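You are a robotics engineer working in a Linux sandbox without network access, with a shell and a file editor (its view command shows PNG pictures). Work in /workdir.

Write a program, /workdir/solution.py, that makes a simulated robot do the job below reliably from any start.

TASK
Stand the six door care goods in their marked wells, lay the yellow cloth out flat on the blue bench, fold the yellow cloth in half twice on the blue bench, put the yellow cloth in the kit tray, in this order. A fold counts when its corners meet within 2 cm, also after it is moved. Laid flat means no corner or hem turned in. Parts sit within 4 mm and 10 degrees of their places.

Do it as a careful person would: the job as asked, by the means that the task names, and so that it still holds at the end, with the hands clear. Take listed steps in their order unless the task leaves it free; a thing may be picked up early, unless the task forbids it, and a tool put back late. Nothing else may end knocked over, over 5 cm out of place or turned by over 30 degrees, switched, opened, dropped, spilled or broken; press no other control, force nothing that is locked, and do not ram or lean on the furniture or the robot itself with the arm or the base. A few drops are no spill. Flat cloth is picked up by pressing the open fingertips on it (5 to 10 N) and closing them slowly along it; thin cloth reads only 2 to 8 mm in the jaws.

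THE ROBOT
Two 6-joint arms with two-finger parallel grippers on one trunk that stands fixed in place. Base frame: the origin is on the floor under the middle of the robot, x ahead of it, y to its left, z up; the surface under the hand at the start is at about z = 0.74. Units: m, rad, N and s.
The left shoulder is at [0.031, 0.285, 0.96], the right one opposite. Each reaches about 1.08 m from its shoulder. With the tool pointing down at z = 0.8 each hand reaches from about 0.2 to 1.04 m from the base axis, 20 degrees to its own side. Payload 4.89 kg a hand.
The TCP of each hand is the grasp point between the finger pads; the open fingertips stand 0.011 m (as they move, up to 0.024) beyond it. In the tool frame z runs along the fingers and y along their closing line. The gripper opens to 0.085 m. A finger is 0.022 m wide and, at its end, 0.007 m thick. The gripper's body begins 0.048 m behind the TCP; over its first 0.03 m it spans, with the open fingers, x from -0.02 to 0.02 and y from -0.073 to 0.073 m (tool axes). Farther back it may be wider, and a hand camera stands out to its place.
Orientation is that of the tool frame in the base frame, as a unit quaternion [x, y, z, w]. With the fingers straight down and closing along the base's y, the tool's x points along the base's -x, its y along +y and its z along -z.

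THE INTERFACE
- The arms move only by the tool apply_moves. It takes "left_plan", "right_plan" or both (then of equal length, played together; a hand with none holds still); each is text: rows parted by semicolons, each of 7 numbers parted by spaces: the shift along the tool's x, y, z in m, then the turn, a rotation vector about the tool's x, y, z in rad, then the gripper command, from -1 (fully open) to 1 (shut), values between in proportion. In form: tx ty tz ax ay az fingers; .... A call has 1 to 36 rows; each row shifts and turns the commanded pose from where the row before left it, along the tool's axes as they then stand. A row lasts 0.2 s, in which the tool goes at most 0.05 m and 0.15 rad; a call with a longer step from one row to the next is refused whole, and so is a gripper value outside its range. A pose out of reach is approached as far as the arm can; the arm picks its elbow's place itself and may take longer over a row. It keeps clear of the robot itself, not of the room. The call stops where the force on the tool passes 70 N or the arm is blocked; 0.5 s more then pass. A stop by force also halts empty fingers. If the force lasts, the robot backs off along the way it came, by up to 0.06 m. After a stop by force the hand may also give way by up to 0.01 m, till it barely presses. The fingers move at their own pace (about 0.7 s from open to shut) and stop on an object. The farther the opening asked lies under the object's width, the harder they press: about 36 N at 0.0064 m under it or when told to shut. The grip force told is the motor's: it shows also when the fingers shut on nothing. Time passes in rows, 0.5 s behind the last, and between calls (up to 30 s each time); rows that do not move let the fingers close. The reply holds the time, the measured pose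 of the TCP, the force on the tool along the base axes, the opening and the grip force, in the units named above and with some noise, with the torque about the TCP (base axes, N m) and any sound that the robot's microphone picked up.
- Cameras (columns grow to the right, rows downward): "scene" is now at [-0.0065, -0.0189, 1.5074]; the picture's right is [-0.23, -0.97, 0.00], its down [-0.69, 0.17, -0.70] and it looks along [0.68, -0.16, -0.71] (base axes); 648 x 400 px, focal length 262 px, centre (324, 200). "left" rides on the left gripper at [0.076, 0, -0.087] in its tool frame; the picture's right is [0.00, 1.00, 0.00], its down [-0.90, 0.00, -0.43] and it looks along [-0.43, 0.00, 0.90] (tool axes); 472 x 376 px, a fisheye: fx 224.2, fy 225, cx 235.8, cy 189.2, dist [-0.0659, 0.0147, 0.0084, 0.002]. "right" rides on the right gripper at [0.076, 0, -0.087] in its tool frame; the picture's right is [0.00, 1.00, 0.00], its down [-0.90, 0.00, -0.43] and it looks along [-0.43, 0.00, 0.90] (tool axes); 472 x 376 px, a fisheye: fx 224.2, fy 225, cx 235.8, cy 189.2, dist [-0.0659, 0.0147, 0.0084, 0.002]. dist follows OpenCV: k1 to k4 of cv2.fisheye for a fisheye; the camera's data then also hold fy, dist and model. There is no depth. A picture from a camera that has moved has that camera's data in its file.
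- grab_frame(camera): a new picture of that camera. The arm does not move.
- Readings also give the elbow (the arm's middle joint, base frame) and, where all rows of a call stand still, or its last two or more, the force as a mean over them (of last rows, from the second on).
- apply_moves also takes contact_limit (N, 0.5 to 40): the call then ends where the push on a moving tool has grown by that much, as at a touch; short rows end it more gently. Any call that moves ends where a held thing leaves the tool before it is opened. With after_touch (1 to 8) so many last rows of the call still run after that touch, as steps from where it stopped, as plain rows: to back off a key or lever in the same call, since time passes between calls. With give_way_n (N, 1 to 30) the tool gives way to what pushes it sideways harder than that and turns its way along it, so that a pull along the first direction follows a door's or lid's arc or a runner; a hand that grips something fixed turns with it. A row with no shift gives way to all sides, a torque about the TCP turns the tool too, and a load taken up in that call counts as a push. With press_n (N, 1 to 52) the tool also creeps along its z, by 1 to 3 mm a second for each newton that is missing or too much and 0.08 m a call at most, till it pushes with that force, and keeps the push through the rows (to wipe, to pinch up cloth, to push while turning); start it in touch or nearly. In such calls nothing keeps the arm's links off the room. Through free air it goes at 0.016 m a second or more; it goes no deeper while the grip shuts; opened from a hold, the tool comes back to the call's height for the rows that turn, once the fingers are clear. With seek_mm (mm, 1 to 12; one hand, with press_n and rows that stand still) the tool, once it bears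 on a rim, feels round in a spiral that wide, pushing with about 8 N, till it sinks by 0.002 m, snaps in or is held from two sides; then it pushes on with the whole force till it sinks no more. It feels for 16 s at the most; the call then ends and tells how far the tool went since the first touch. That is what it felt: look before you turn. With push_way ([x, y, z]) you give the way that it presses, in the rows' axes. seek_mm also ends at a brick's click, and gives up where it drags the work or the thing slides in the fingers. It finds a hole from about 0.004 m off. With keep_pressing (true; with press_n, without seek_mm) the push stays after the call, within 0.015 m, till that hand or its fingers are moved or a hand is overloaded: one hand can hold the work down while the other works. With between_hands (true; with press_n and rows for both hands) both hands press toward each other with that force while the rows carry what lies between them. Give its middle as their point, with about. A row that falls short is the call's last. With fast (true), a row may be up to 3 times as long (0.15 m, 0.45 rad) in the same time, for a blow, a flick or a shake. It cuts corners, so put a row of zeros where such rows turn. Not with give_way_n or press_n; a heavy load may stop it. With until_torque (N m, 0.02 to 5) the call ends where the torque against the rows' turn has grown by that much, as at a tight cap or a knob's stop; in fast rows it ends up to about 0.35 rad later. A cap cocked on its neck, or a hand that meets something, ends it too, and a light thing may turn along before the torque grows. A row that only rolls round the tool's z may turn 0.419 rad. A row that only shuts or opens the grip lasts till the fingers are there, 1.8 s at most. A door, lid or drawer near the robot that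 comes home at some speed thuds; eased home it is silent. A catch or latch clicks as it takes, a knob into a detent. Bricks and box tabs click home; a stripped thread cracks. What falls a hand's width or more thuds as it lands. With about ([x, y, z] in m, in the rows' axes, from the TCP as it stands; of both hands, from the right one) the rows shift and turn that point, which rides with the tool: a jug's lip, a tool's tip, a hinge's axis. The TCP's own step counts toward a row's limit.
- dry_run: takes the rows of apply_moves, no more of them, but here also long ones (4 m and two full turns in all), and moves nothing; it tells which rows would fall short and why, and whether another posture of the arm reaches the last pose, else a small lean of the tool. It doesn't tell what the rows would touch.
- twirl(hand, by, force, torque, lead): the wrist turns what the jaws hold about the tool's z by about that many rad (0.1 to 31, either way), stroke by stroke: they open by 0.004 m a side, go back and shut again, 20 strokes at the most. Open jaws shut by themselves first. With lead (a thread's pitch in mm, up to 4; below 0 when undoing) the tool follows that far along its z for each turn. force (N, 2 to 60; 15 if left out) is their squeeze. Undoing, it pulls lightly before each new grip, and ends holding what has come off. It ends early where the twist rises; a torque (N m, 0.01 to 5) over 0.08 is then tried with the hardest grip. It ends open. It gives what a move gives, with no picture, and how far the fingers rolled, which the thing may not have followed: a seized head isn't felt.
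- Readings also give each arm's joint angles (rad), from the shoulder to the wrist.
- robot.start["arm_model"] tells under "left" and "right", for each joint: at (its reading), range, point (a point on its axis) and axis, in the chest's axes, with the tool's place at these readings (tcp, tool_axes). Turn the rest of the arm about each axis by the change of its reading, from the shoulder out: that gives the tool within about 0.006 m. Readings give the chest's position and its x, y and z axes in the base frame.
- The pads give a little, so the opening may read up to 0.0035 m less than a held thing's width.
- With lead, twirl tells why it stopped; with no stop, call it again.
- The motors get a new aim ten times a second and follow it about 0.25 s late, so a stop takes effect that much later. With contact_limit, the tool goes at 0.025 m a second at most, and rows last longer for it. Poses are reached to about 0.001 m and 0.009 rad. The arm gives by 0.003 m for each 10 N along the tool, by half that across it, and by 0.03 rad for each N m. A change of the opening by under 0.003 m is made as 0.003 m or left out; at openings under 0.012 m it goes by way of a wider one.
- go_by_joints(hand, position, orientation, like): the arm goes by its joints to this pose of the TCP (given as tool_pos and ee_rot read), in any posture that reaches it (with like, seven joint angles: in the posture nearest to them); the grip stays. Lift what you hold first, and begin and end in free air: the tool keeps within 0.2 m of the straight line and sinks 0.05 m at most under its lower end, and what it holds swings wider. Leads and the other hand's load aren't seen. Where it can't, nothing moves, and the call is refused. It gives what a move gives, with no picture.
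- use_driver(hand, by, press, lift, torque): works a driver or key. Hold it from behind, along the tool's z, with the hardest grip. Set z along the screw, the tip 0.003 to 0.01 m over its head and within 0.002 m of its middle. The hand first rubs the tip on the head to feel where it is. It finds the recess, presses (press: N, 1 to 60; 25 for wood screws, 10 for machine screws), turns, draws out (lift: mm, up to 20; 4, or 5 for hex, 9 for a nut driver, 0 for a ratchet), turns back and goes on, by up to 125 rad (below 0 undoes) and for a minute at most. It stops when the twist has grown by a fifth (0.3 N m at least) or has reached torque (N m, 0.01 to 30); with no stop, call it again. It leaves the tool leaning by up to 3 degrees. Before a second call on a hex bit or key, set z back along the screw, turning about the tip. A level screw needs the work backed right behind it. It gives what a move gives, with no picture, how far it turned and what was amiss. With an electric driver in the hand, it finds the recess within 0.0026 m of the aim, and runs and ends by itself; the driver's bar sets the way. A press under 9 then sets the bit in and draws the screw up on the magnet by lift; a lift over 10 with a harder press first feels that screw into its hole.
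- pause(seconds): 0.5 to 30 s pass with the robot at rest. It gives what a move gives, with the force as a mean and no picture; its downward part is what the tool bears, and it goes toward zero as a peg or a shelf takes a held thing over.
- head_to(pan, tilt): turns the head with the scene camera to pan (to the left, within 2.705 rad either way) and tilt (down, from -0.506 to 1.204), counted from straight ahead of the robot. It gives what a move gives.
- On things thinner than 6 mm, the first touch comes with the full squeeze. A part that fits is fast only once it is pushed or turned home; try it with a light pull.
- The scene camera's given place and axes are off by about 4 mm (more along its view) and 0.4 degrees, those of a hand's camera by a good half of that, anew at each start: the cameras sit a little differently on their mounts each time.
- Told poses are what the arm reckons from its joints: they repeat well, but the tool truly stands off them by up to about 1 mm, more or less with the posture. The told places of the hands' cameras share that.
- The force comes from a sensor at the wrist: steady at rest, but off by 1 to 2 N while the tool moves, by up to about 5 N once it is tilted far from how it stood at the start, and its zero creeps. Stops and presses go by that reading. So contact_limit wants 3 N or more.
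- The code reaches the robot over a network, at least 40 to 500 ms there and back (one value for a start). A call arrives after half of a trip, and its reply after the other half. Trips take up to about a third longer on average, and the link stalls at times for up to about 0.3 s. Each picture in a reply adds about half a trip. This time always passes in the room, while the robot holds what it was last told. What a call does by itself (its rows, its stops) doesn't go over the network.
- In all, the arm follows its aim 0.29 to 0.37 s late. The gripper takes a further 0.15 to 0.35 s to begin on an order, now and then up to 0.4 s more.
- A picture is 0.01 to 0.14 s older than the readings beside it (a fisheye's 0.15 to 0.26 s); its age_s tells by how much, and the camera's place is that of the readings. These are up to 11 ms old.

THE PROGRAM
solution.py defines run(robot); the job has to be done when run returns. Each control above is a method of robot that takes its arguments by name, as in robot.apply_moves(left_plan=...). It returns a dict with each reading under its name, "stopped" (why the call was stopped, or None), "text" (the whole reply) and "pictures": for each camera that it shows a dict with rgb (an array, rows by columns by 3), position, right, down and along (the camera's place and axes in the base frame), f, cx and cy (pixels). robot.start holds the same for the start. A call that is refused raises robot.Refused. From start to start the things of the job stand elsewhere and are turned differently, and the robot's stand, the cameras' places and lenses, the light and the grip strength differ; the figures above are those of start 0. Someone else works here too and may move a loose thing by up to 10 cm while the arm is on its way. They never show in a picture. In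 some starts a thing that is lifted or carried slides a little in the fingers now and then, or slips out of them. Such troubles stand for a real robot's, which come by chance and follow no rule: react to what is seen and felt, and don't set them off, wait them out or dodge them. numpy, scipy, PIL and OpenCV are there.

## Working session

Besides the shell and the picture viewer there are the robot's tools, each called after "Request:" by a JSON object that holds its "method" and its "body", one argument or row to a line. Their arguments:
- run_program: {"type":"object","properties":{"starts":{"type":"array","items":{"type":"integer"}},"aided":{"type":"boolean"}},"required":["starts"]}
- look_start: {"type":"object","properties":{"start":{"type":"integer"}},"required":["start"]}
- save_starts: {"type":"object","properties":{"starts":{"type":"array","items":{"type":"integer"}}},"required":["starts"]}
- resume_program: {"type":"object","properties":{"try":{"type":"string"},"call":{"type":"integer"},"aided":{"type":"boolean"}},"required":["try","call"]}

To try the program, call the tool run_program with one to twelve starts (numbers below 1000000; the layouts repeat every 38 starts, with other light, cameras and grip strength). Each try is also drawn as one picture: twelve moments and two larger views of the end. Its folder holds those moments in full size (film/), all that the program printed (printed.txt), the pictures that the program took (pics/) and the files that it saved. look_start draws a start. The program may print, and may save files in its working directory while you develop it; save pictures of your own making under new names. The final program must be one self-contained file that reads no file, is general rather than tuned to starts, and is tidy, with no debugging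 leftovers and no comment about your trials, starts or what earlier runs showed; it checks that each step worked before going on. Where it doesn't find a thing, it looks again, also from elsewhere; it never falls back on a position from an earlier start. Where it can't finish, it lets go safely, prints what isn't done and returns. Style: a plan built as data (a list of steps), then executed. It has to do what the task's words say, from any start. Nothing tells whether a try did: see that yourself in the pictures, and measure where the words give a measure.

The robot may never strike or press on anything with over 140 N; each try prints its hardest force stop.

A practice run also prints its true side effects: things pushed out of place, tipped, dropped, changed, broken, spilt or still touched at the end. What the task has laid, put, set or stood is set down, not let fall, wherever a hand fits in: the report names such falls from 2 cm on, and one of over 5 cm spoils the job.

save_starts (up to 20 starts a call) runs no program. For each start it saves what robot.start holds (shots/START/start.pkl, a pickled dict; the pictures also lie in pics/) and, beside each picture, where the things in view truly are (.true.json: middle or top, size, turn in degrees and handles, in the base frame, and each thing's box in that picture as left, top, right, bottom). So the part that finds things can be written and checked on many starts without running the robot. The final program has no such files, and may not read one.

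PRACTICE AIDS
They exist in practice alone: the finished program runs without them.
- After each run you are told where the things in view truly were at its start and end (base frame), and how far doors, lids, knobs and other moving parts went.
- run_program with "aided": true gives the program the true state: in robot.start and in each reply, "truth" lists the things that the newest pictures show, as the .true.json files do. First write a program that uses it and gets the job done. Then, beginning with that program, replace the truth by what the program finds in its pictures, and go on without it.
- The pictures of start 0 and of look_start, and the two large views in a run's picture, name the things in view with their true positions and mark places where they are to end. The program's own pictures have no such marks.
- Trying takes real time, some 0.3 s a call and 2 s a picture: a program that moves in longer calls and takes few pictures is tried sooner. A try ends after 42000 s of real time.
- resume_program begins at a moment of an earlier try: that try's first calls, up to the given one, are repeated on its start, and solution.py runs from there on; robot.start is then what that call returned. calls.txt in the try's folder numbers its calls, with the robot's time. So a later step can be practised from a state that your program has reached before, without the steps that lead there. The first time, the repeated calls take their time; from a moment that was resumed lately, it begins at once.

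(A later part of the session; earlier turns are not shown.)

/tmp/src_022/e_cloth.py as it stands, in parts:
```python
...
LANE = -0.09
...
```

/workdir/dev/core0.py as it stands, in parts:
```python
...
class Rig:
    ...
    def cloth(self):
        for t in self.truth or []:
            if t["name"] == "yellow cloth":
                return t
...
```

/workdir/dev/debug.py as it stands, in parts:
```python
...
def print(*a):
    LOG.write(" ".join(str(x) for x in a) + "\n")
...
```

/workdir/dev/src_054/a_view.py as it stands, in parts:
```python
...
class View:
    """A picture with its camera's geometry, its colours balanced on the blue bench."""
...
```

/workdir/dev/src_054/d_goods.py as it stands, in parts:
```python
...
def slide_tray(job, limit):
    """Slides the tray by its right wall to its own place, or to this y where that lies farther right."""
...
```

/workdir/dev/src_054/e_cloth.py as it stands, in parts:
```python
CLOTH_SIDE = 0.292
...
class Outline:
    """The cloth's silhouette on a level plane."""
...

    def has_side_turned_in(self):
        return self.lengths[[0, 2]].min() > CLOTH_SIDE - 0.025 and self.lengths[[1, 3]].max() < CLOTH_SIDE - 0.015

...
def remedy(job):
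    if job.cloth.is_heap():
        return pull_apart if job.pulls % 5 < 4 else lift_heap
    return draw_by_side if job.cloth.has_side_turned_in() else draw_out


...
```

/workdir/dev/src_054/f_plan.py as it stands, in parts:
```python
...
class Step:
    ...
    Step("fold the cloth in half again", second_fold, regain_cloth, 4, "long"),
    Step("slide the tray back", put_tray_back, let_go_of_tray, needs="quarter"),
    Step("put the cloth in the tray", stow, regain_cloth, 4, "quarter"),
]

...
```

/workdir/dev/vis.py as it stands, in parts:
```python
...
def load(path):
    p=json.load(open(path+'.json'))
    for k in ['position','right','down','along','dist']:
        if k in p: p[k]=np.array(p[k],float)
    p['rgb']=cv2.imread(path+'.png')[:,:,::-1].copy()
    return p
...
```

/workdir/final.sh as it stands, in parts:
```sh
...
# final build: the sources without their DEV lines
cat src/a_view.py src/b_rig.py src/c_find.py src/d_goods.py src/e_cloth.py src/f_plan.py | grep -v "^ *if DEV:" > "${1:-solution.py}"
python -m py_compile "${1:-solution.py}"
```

View /workdir/runs/054_start170/film.png

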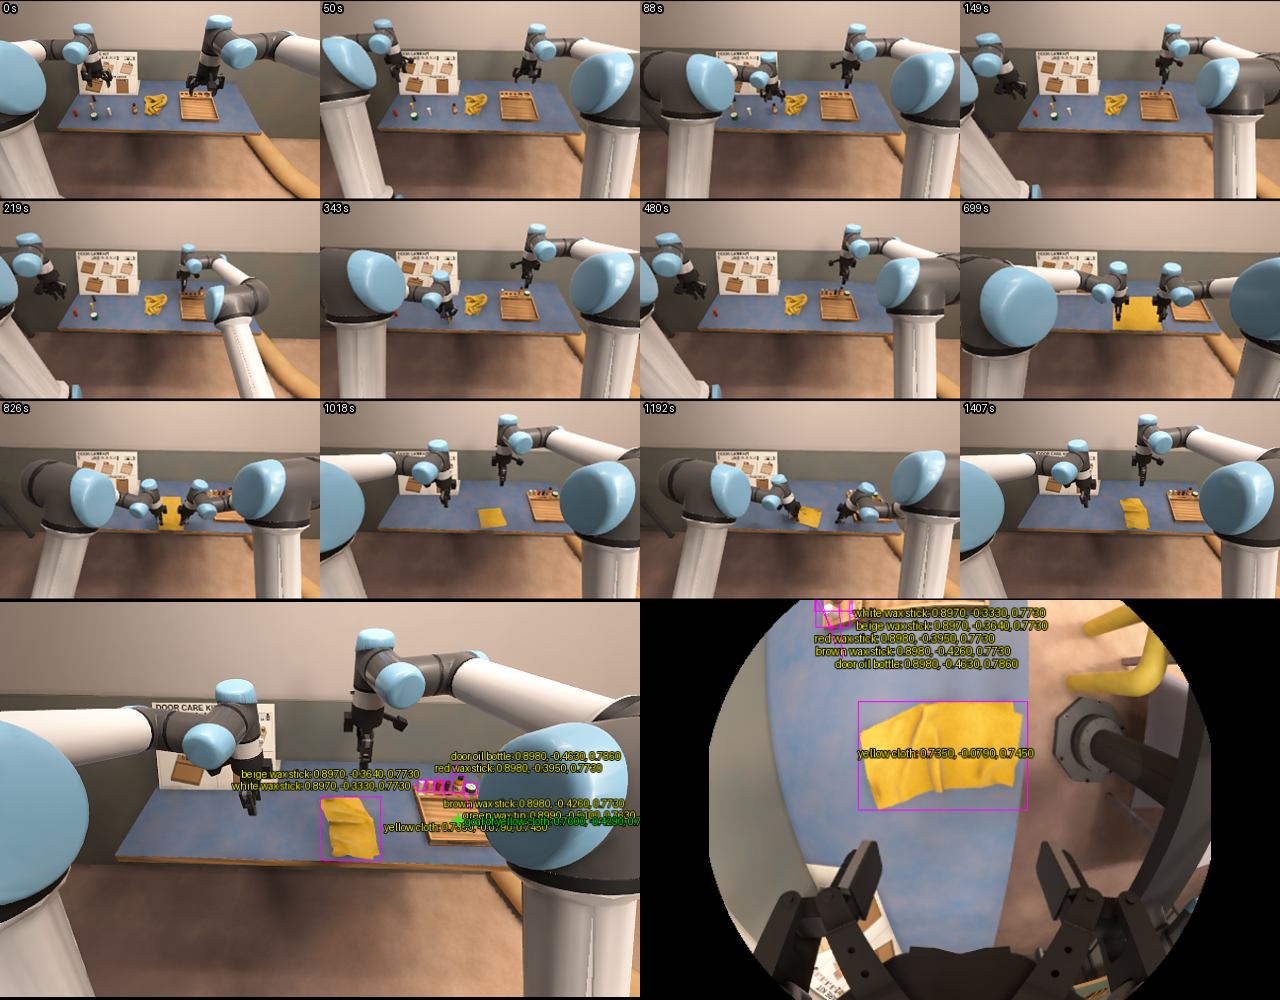

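View /workdir/pics/s170.png

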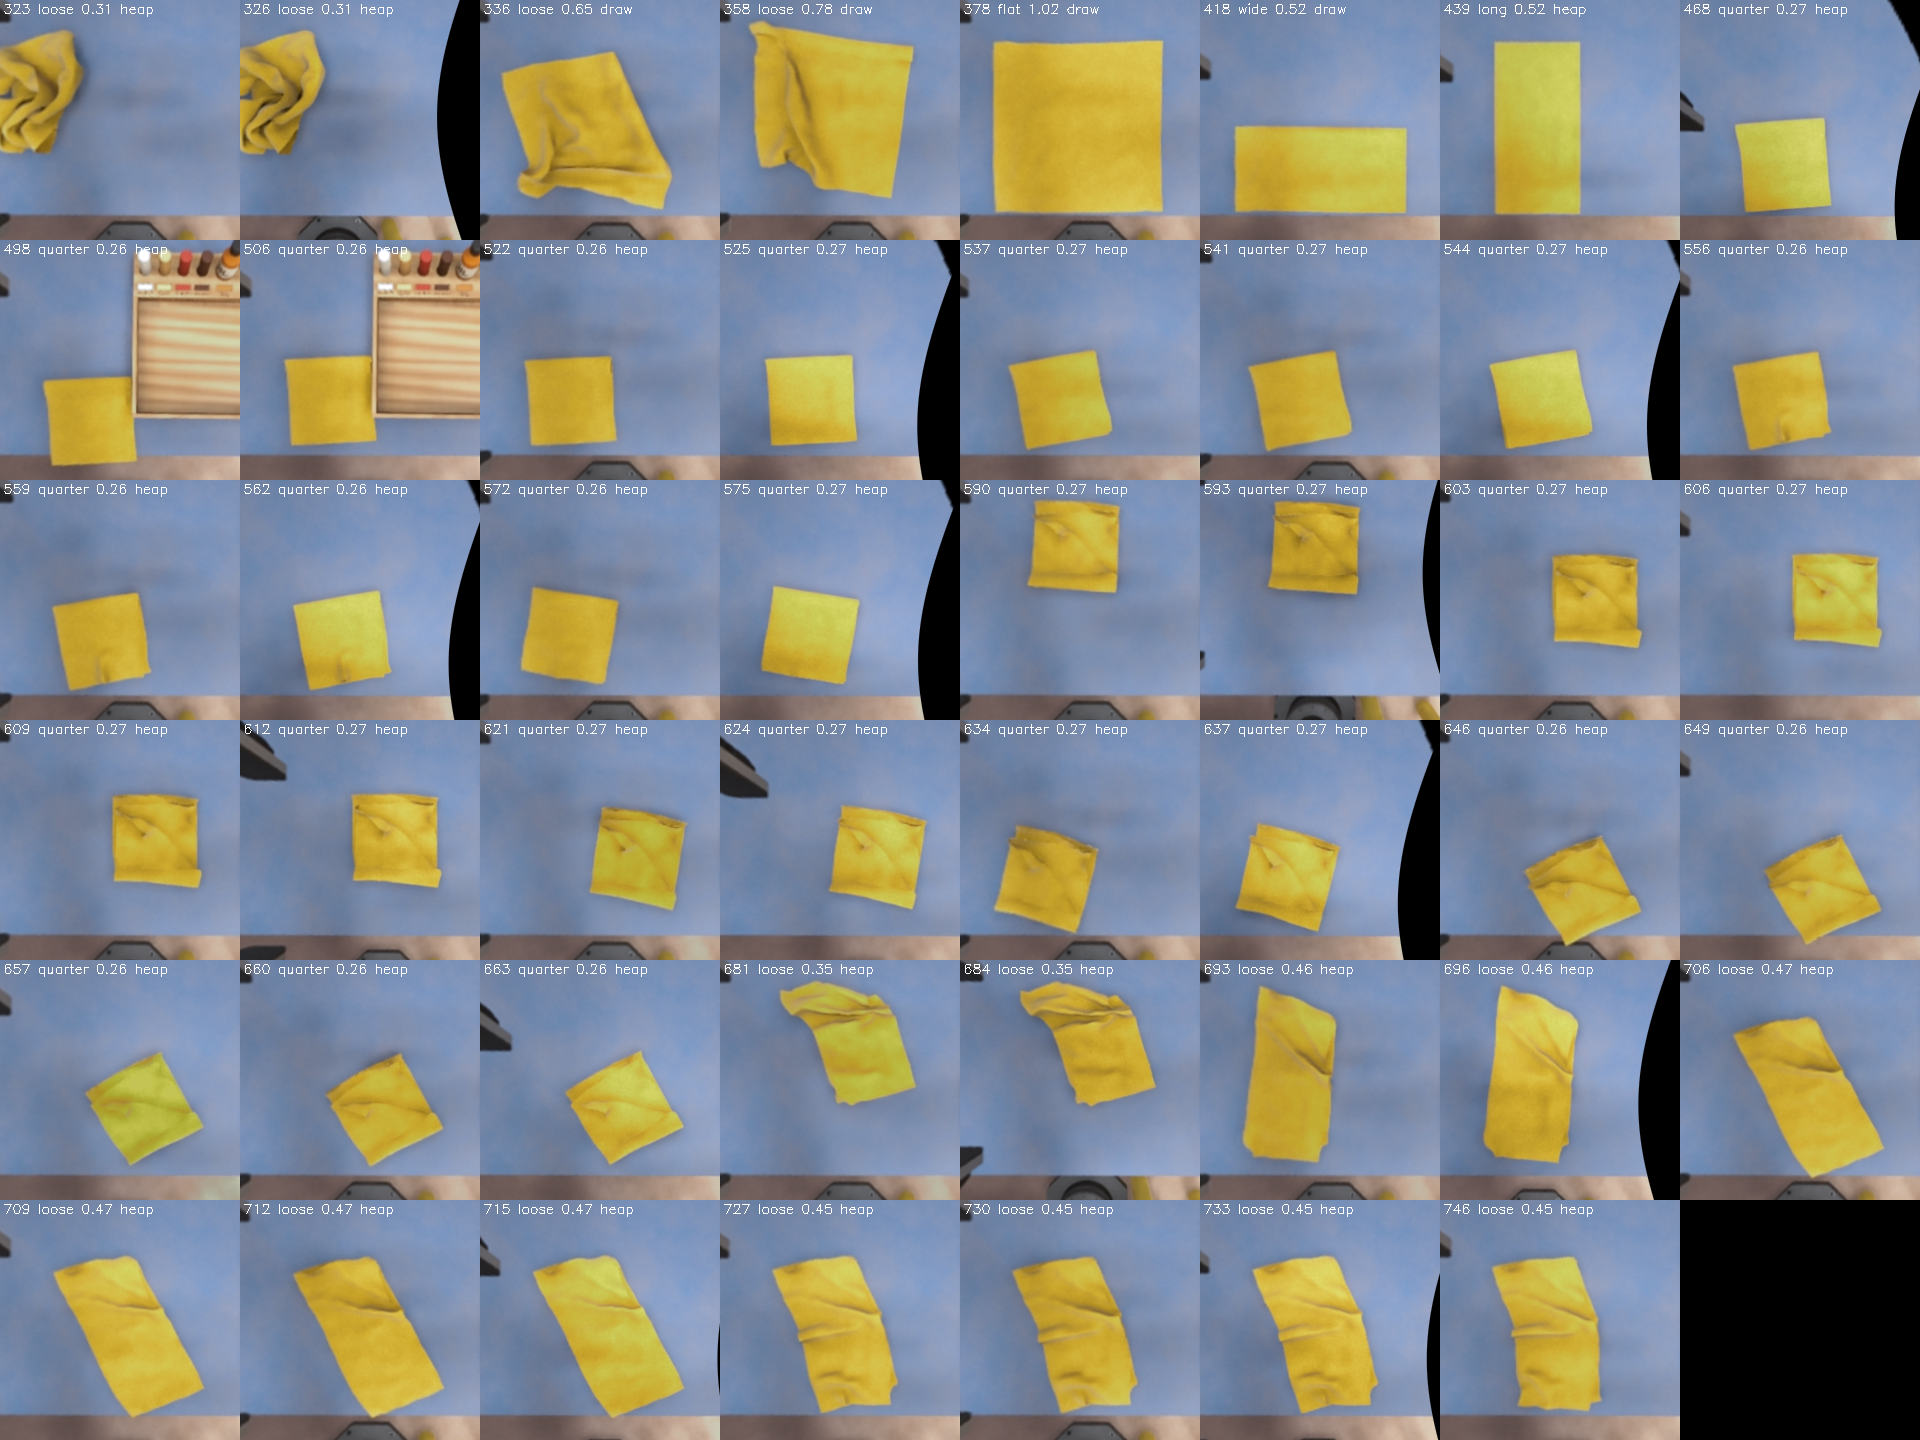

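```bash
cd /workdir && export OMP_NUM_THREADS=1 && grep -n "LANE" src/[a-d]*.py src/f_plan.py; sed -n '/^class Job/,/^def /p' src/d_goods.py; sed -n '/^def slide_tray/,$p' src/d_goods.py | head -80; sed -n '/^class Tray/,/^def /p' src/c_find.py; cat runs/049_start141/printed.txt
```

```text
src/d_goods.py:7:LANE = -0.09            # both hands reach the whole cloth where its middle is at this y
src/d_goods.py:391:    slide_tray(job, LANE - 0.34)
class Job:
    """The robot and what it has found out so far."""

    def __init__(self, robot):
        self.rig = Rig(robot)
        self.attempt = 0
        self.tray = None
        self.home = None        # the tray's y before it was slid
        self.wells = {}         # each good's well, in the tray's axes
        self.feet = {}          # where each good stands
        self.waiting = []       # the goods that are not yet in their wells
        self.good, self.hand, self.held = None, "right", None   # the good in work, its hand, its foot in that tool's frame
        self.before = []        # views of the tray without the good in work
        self.cloth, self.shape = None, "loose"
        self.pulls = 0          # how often the cloth was taken as a heap
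        self.ragged = False     # whether its near hem is still curled from that
        self.redraws = 0        # how often the cloth lay flat but for a corner

    def elsewhere(self):
        """A shift of the places to look from, another one for each try of a step."""
        return self.attempt % 4 * np.array([-0.02, 0.015, 0.02])

    def gate(self):
        """Where the left hand, which cannot reach the wells, leaves goods for the right one."""
        return np.array([AISLE + 0.01, self.tray.middle[1] + 0.43])

    def hand_for(self, p):
        left, right = (posture(hand, at(p, TRAVEL), upright())[1] for hand in HANDS)
        return "left" if p[1] > self.gate()[1] + 0.06 or right < min(0.02, left) else "right"

    def way_from(self, p):
        """The way to the tray's bay: along the bench's front, round the cloth, and squarely over the near wall."""
        (x, y), gate = self.tray.middle, self.gate()
        entry = np.clip(p[1], y - 0.06, y + 0.06)
        way = [gate if p[1] > gate[1] else (AISLE, p[1]), (AISLE, entry), (x - 0.06, entry)]
        return way[2:] if p[0] > x - 0.14 and p[1] < y + 0.135 else way

    def others(self):
        return {good: foot for good, foot in self.feet.items() if good is not self.good}


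def park(job, hand):
def slide_tray(job, limit):
    """Slides the tray by its right wall to its own place, or to this y where that lies farther right."""
    rig = job.rig
    find_tray(job)
    home = job.tray.middle[1] if job.home is None else job.home
    goal = min(home, limit)
    shift = goal - job.tray.middle[1]
    if abs(shift) < 0.012:
        return
    wall = job.tray.point(0.005, 0.0035 - Tray.HALF[1], Tray.RIM + 0.007)
    rig.move({"right": [(at(wall, TRAVEL), upright(), 0.035), (wall + 0.025 * Z,)]})
    if not rig.move({"right": [(wall,)]}, speed=0.025, contact_limit=6):
        raise Trouble("a finger has met the tray")
    rig.set_gap(["right"], 0.003)
    if not 0.004 < rig.width("right") < 0.012:
        raise Trouble("the tray's wall is not in the jaws")
    job.home = home
    rig.move({"right": [(wall + shift * Y,)]}, speed=0.05)
    rig.set_gap(["right"], 0.03)
    job.tray.middle[1] = goal
    find_tray(job)
    if abs(goal - job.tray.middle[1]) > 0.012:
        raise Trouble("the tray has not followed")


def make_room(job):
    slide_tray(job, LANE - 0.34)


def put_tray_back(job):
    slide_tray(job, np.inf)


def let_go_of_tray(job):
    job.rig.set_gap(["right"], 0.035)
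class Tray:
    """The kit tray as one view shows it. Its own x runs from the bay to the row of wells."""
    HALF = np.array([0.135, 0.113])
    FLOOR, BLOCK, RIM = BENCH + 0.006, BENCH + 0.023, BENCH + 0.03
    BAY = (-0.033, 0.0)
    WELLS = [(0.105, y) for y in (0.095, 0.064, 0.033, 0.002, -0.035, -0.082)]

    def __init__(self, view):
        """Finds the place and turn at which there is most wood just inside the rim's outline and least just outside."""
        plane = grid(FRONT, 1.07, -0.70, 0.15, self.RIM, 0.002)
        rgb = view.sample(plane)
        wood, fits = np.float32((rgb[..., 0] > 1.03 * rgb[..., 2]) & ~is_yellow(rgb)), []
        for turn in np.radians(np.arange(-30, 31)):
            inset = (self.HALF - abs(near((0, 0), 0.19, 0.002, 0) @ upright(turn))[..., :2]).min(-1)
            stencil = np.float32(inset / 0.004 * np.exp(-(inset / 0.004) ** 2))
            scores = cv2.filter2D(wood, -1, stencil / stencil[stencil > 0].sum(), borderType=cv2.BORDER_REPLICATE)
            fits.append((scores.max(), plane.reshape(-1, 3)[scores.argmax(), :2], turn))
        score, self.middle, self.turn = max(fits, key=lambda fit: fit[0])
        if DEV: self.score = score
        if score < 0.37:
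            raise Trouble("the tray is not in view")

    def point(self, x, y, z=0.0):
        return at(self.middle + x * heading(self.turn) + y * across(heading(self.turn)), z)

    def ground(self, points):
        """The height of the bench or the tray under these points."""
        own = (points[..., :2] - self.middle) @ np.column_stack([heading(self.turn), across(heading(self.turn))])
        inset = (self.HALF - abs(own)).min(-1)
        in_well = np.any([np.linalg.norm(own - well, axis=-1) < good.radius for good, well in zip(GOODS, self.WELLS)], 0)
        return np.select([inset < 0, in_well, own[..., 0] > 0.064, inset < 0.0055],
                         [BENCH, self.FLOOR, self.BLOCK, self.RIM], self.FLOOR)


def rest(good, tray, places, axes):
a corner of the cloth is not flat yet
lay the cloth out flat: the cloth does not lie flat yet
a corner of the cloth is not flat yet
a corner of the cloth is not flat yet
fold the cloth in half: a hand has missed the cloth or a layer of it
turn the cloth lengthwise: a hand has missed the cloth or a layer of it
fold the cloth in half again: a hand has missed the cloth or a layer of it
fold the cloth in half again: a hand has missed the cloth or a layer of it
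lay the cloth out flat: the cloth does not lie flat yet
lay the cloth out flat: the cloth does not lie flat yet
lay the cloth out flat: a hand has missed the cloth or a layer of it
```

```bash
cd /workdir && python - <<'E'
import glob,json,collections
seen=collections.defaultdict(set)
for d in sorted(glob.glob('shots/*'),key=lambda d:int(d.split('/')[-1])):
    s=int(d.split('/')[-1])
    for f in glob.glob(d+'/pics/*.true.json'):
        t=json.load(open(f)); t=t if isinstance(t,list) else t.get('things',t)
        for c in t:
            if c['name'] in('kit tray','blue bench'):
                seen[(c['name'],str(c.get('centre')),str(c.get('top')),str(c.get('size')))].add(s)
for k,v in seen.items(): print(k,sorted(v))
E
```

```text
('blue bench', 'None', '[0.84, -0.08, 0.74]', '[1.18, 0.48]') [0, 1, 2, 3, 4, 5, 6, 7, 8, 9, 10, 11, 12, 13, 14, 15, 17, 19, 20, 21, 22, 24, 25, 26, 27, 29, 30, 31, 32, 33, 34, 35, 36, 37]
('kit tray', 'None', '[0.762, -0.33, 0.746]', '[0.212, 0.19]') [0, 1, 2, 3, 4, 5, 6, 7, 8, 9, 10, 11, 12, 13, 14, 15, 16, 17, 19, 20, 21, 22, 24, 25, 26, 27, 29, 30, 31, 32, 33, 34, 35, 36, 37]
('kit tray', '[0.795, -0.33, 0.755]', 'None', '[0.226, 0.27, 0.03]') [0, 1, 2, 4, 5, 6, 7, 8, 9, 10, 11, 12, 13, 14, 15, 16, 17, 19, 20, 21, 22, 25, 26, 27, 29, 30, 31, 32, 33, 34, 35, 36, 37]
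('blue bench', 'None', '[0.84, 0.02, 0.74]', '[1.18, 0.48]') [18, 23]
('kit tray', 'None', '[0.762, -0.23, 0.746]', '[0.212, 0.19]') [18, 23]
('kit tray', '[0.795, -0.23, 0.755]', 'None', '[0.226, 0.27, 0.03]') [18, 23]
('blue bench', 'None', '[0.84, -0.03, 0.74]', '[1.18, 0.48]') [28]
('kit tray', 'None', '[0.762, -0.28, 0.746]', '[0.212, 0.19]') [28]
('kit tray', '[0.795, -0.28, 0.755]', 'None', '[0.226, 0.27, 0.03]') [28]
```

```bash
cd /workdir && export OMP_NUM_THREADS=1 && sed -n '/^def park/,/^def find_wells/p' src/d_goods.py; cat > dev/boxy.py <<'E'
# boxy.py RUN... : how well each "heap" outline fills its least rectangle
import sys,glob,json,numpy as np,cv2
sys.path.insert(0,'/workdir'); import solution as S
for run in sys.argv[1:]:
  for d in sorted(glob.glob(f'/workdir/runs/{run}_start*'),key=lambda d:int(d.split('start')[-1])):
    out=[]
    for f in sorted(glob.glob(d+'/pics/*_right.json'),key=lambda f:int(f.split('/')[-1].split('_')[0])):
        p=json.load(open(f)); z=p['position'][2]
        if abs(p['right'][0]+1)>.02 or abs(z-1.067)>.004: continue
        p['rgb']=cv2.imread(f[:-4]+'png')[...,::-1]
        try: o=S.Outline(S.View(p),.742,least=.08)
        except S.Trouble: continue
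        w,h=cv2.minAreaRect(np.float32(o.rim))[1]; hull=cv2.contourArea(cv2.convexHull(np.float32(o.rim)))
        out.append('%s:%.2f'%(f.split('/')[-1][:3],o.area*S.CLOTH_SIDE**2/w/h))
    print(run,d.split('start')[-1],*out)
E
python dev/boxy.py 049 053 054
```

```text
def park(job, hand):
    job.rig.rise(hand, TRAVEL)
    place, (p, R) = (0.60, job.tray.middle[1] + 0.75) if hand == "left" else (0.75, job.tray.middle[1]), job.rig.aim[hand]
    if np.linalg.norm(p[:2] - place) > 0.01:
        job.rig.move({hand: [(at(place, 0.98), upright(attitude(R)[2]))]})


def look_round(rig, hand, p):
    """Three views from one place, with the hand turned a quarter further for each."""
    views, order = [], 1 if attitude(rig.aim[hand][1])[2] < 0 else -1
    for yaw in (-np.pi / 2, 0, np.pi / 2)[::order]:
        rig.move({hand: [(p, upright(yaw), OPEN)]})
        views.append(rig.look(hand))
    return views[::order]


def look_into_tray(job):
    job.rig.rise("right", TRAVEL)
    return look_round(job.rig, "right", job.tray.point(0.02, 0, 0.96))


def find_tray(job):
    job.rig.rise("right", TRAVEL)
    for y in (job.tray.middle[1] if job.tray else -0.3, -0.42, -0.18):
        job.rig.move({"right": [(np.array([0.80, y, 0.98]), upright(), OPEN)]})
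        view = job.rig.look("right")
        with suppress(Trouble):
            job.tray = Tray(view)
            if DEV: print("TRAY", job.tray.middle, np.degrees(job.tray.turn))
            return view
    raise Trouble("the tray is not in view")


def find_wells(job):
049 134 315:0.67
049 136 334:0.69
049 138 355:0.67
049 139 369:0.70
049 140 338:0.68
049 141 323:0.77 618:0.93 630:0.94 643:0.91
049 142 344:0.72
049 143 334:0.71
049 144 324:0.67
049 145 378:0.68
049 146 377:0.74
049 147 327:0.68
053 148 340:0.73 477:0.95 496:0.94 509:0.92 521:0.92 565:0.70 578:0.74 596:0.66
053 149 341:0.72
053 150 387:0.68
053 151 346:0.68
053 152 404:0.69
053 153 322:0.69
053 154 326:0.68
053 155 299:0.69
053 156 358:0.70
053 157 346:0.67
053 158 322:0.72
053 159 312:0.70
054 160 344:0.69 446:0.52 458:0.59 471:0.56 489:0.56 533:0.67
054 161 321:0.65
054 162 323:0.72
054 163 313:0.71
054 164 327:0.68
054 165 336:0.68
054 166 320:0.67
054 167 373:0.70
054 168 340:0.70
054 169 333:0.70
054 170 326:0.75 525:0.98 544:0.96 562:0.97 575:0.98 593:0.95 612:0.91 624:0.93 637:0.94 663:0.93 684:0.71 696:0.89 715:0.90 733:0.85
054 171 396:0.67
```

```bash
cd /workdir && export OMP_NUM_THREADS=1 && python dev/seq.py 049 141 10 480 9999 && cp pics/m.png pics/a.png && python dev/seq.py 054 160 10 380 9999 && python -c "
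import cv2,numpy as np
cv2.imwrite('pics/m.png',cv2.resize(np.vstack([cv2.imread('pics/a.png'),cv2.imread('pics/m.png')]),None,fx=.66,fy=.66,interpolation=cv2.INTER_AREA))"
```

```text
(no output)
```

View /workdir/pics/m.png

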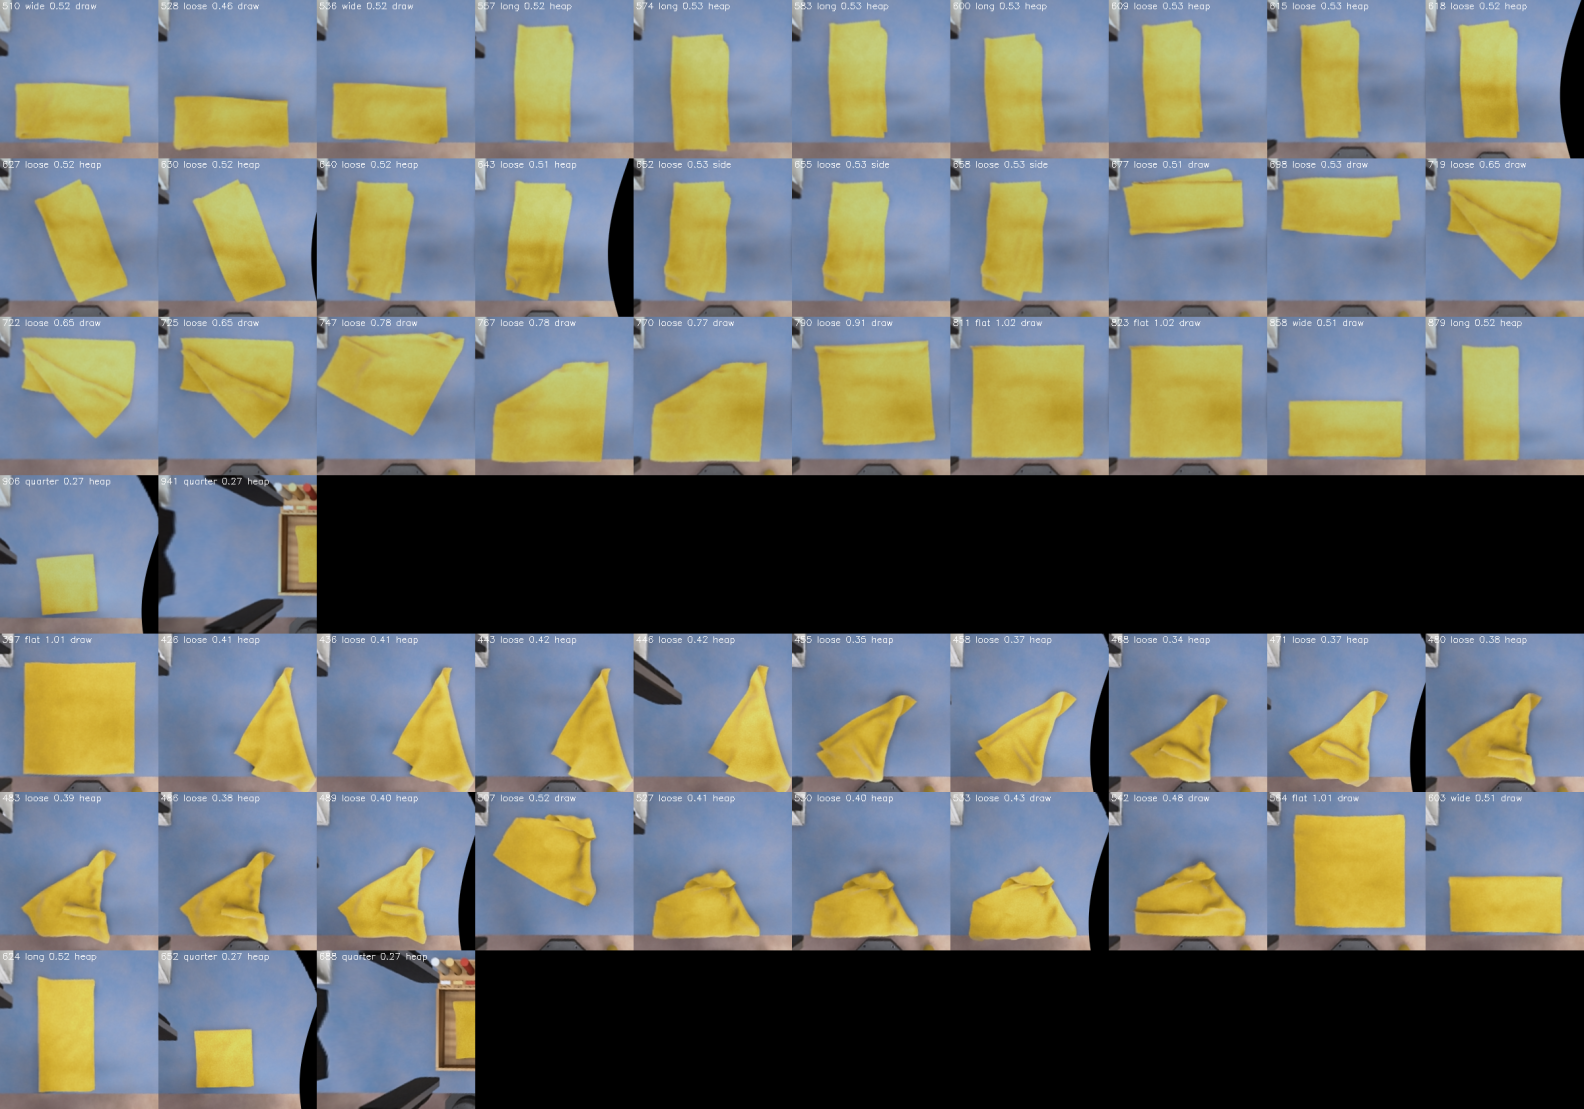

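```bash
cd /workdir && export OMP_NUM_THREADS=1 && python - <<'E'
def sub(p,a,b):
    s=open(p).read(); assert s.count(a)==1,(p,a); open(p,'w').write(s.replace(a,b))
sub('src/d_goods.py','''def put_tray_back(job):
''','''def bring_tray_near(job):
    """To where both hands reach its bay and it is still clear of the folded cloth."""
    slide_tray(job, LANE - 0.235)


def put_tray_back(job):
''')
sub('src/f_plan.py','''    Step("slide the tray back", put_tray_back, let_go_of_tray, needs="quarter"),
    Step("put the cloth in the tray", stow, regain_cloth, 4, "quarter"),
''','''    Step("slide the tray near", bring_tray_near, let_go_of_tray, needs="quarter"),
    Step("put the cloth in the tray", stow, regain_cloth, 4, "quarter"),
    Step("bring the tray to its own place", put_tray_back, let_go_of_tray),
''')
sub('src/e_cloth.py','''    def has_side_turned_in(self):
''','''    def is_pack(self):
        """Whether it lies in flat layers, which slide as one where they are dragged."""
        return self.area * CLOTH_SIDE ** 2 > 0.82 * np.prod(cv2.minAreaRect(np.float32(self.rim))[1])

    def has_side_turned_in(self):
''')
sub('src/e_cloth.py','''        return pull_apart if job.pulls % 5 < 4 else lift_heap
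''','''        return lift_heap if job.cloth.is_pack() or job.pulls % 5 == 4 else pull_apart
''')
E
./final.sh && diff -r dev/src_054 src; cat > /tmp/pk.py <<'E'
import sys,glob,json,numpy as np,cv2
sys.path.insert(0,'/workdir'); import solution as S
for d in sorted(glob.glob('/workdir/runs/04[459]_start*')+glob.glob('/workdir/runs/05[34]_start*')+glob.glob('/workdir/runs/035_start*')):
    for f in sorted(glob.glob(d+'/pics/*_right.json'),key=lambda f:int(f.split('/')[-1].split('_')[0])):
        p=json.load(open(f)); z=p['position'][2]
        if abs(p['right'][0]+1)>.02 or abs(z-1.117)>.006: continue
        p['rgb']=cv2.imread(f[:-4]+'png')[...,::-1]
        try: o=S.Outline(S.View(p),.741,least=.08)
        except S.Trouble: continue
        print('%.2f%s'%(o.area*S.CLOTH_SIDE**2/np.prod(cv2.minAreaRect(np.float32(o.rim))[1]),'!' if o.is_pack() else ''),end=' '); break
E
python /tmp/pk.py
```

```text
diff -r dev/src_054/d_goods.py src/d_goods.py
393a394,398
> def bring_tray_near(job):
>     """To where both hands reach its bay and it is still clear of the folded cloth."""
>     slide_tray(job, LANE - 0.235)
> 
> 
diff -r dev/src_054/e_cloth.py src/e_cloth.py
68a69,72
>     def is_pack(self):
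>         """Whether it lies in flat layers, which slide as one where they are dragged."""
>         return self.area * CLOTH_SIDE ** 2 > 0.82 * np.prod(cv2.minAreaRect(np.float32(self.rim))[1])
> 
389c393
<         return pull_apart if job.pulls % 5 < 4 else lift_heap
---
>         return lift_heap if job.cloth.is_pack() or job.pulls % 5 == 4 else pull_apart
diff -r dev/src_054/f_plan.py src/f_plan.py
24c24
<     Step("slide the tray back", put_tray_back, let_go_of_tray, needs="quarter"),
---
>     Step("slide the tray near", bring_tray_near, let_go_of_tray, needs="quarter"),
25a26
>     Step("bring the tray to its own place", put_tray_back, let_go_of_tray),
0.69 0.67 0.69 0.70 0.68 0.68 0.70 0.68 0.72 0.70 0.68 0.64 0.72 0.72 0.69 0.69 0.67 0.70 0.70 0.71 0.75 0.67 0.72 0.67 0.68 0.69 0.67 0.69 0.67 0.79 0.73 0.70 0.67 0.69 0.74 0.67 0.72 0.71 0.69 0.68 0.69 0.70 0.68 0.69 0.70 0.68 0.72 0.71 0.68 0.65 0.71 0.72 0.69 0.69 0.67 0.70 0.70 0.71 0.75 0.67 
```

```bash
cd /workdir && sed -i 's/> 0.82 \* np.prod/> 0.84 * np.prod/' src/e_cloth.py && ./final.sh && grep -n "DEV\|KNOWN\|tag(\|PEEK\|FORCE" solution.py; awk 'length>135' solution.py; cp -r src dev/src_055
```

```text
(no output)
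```

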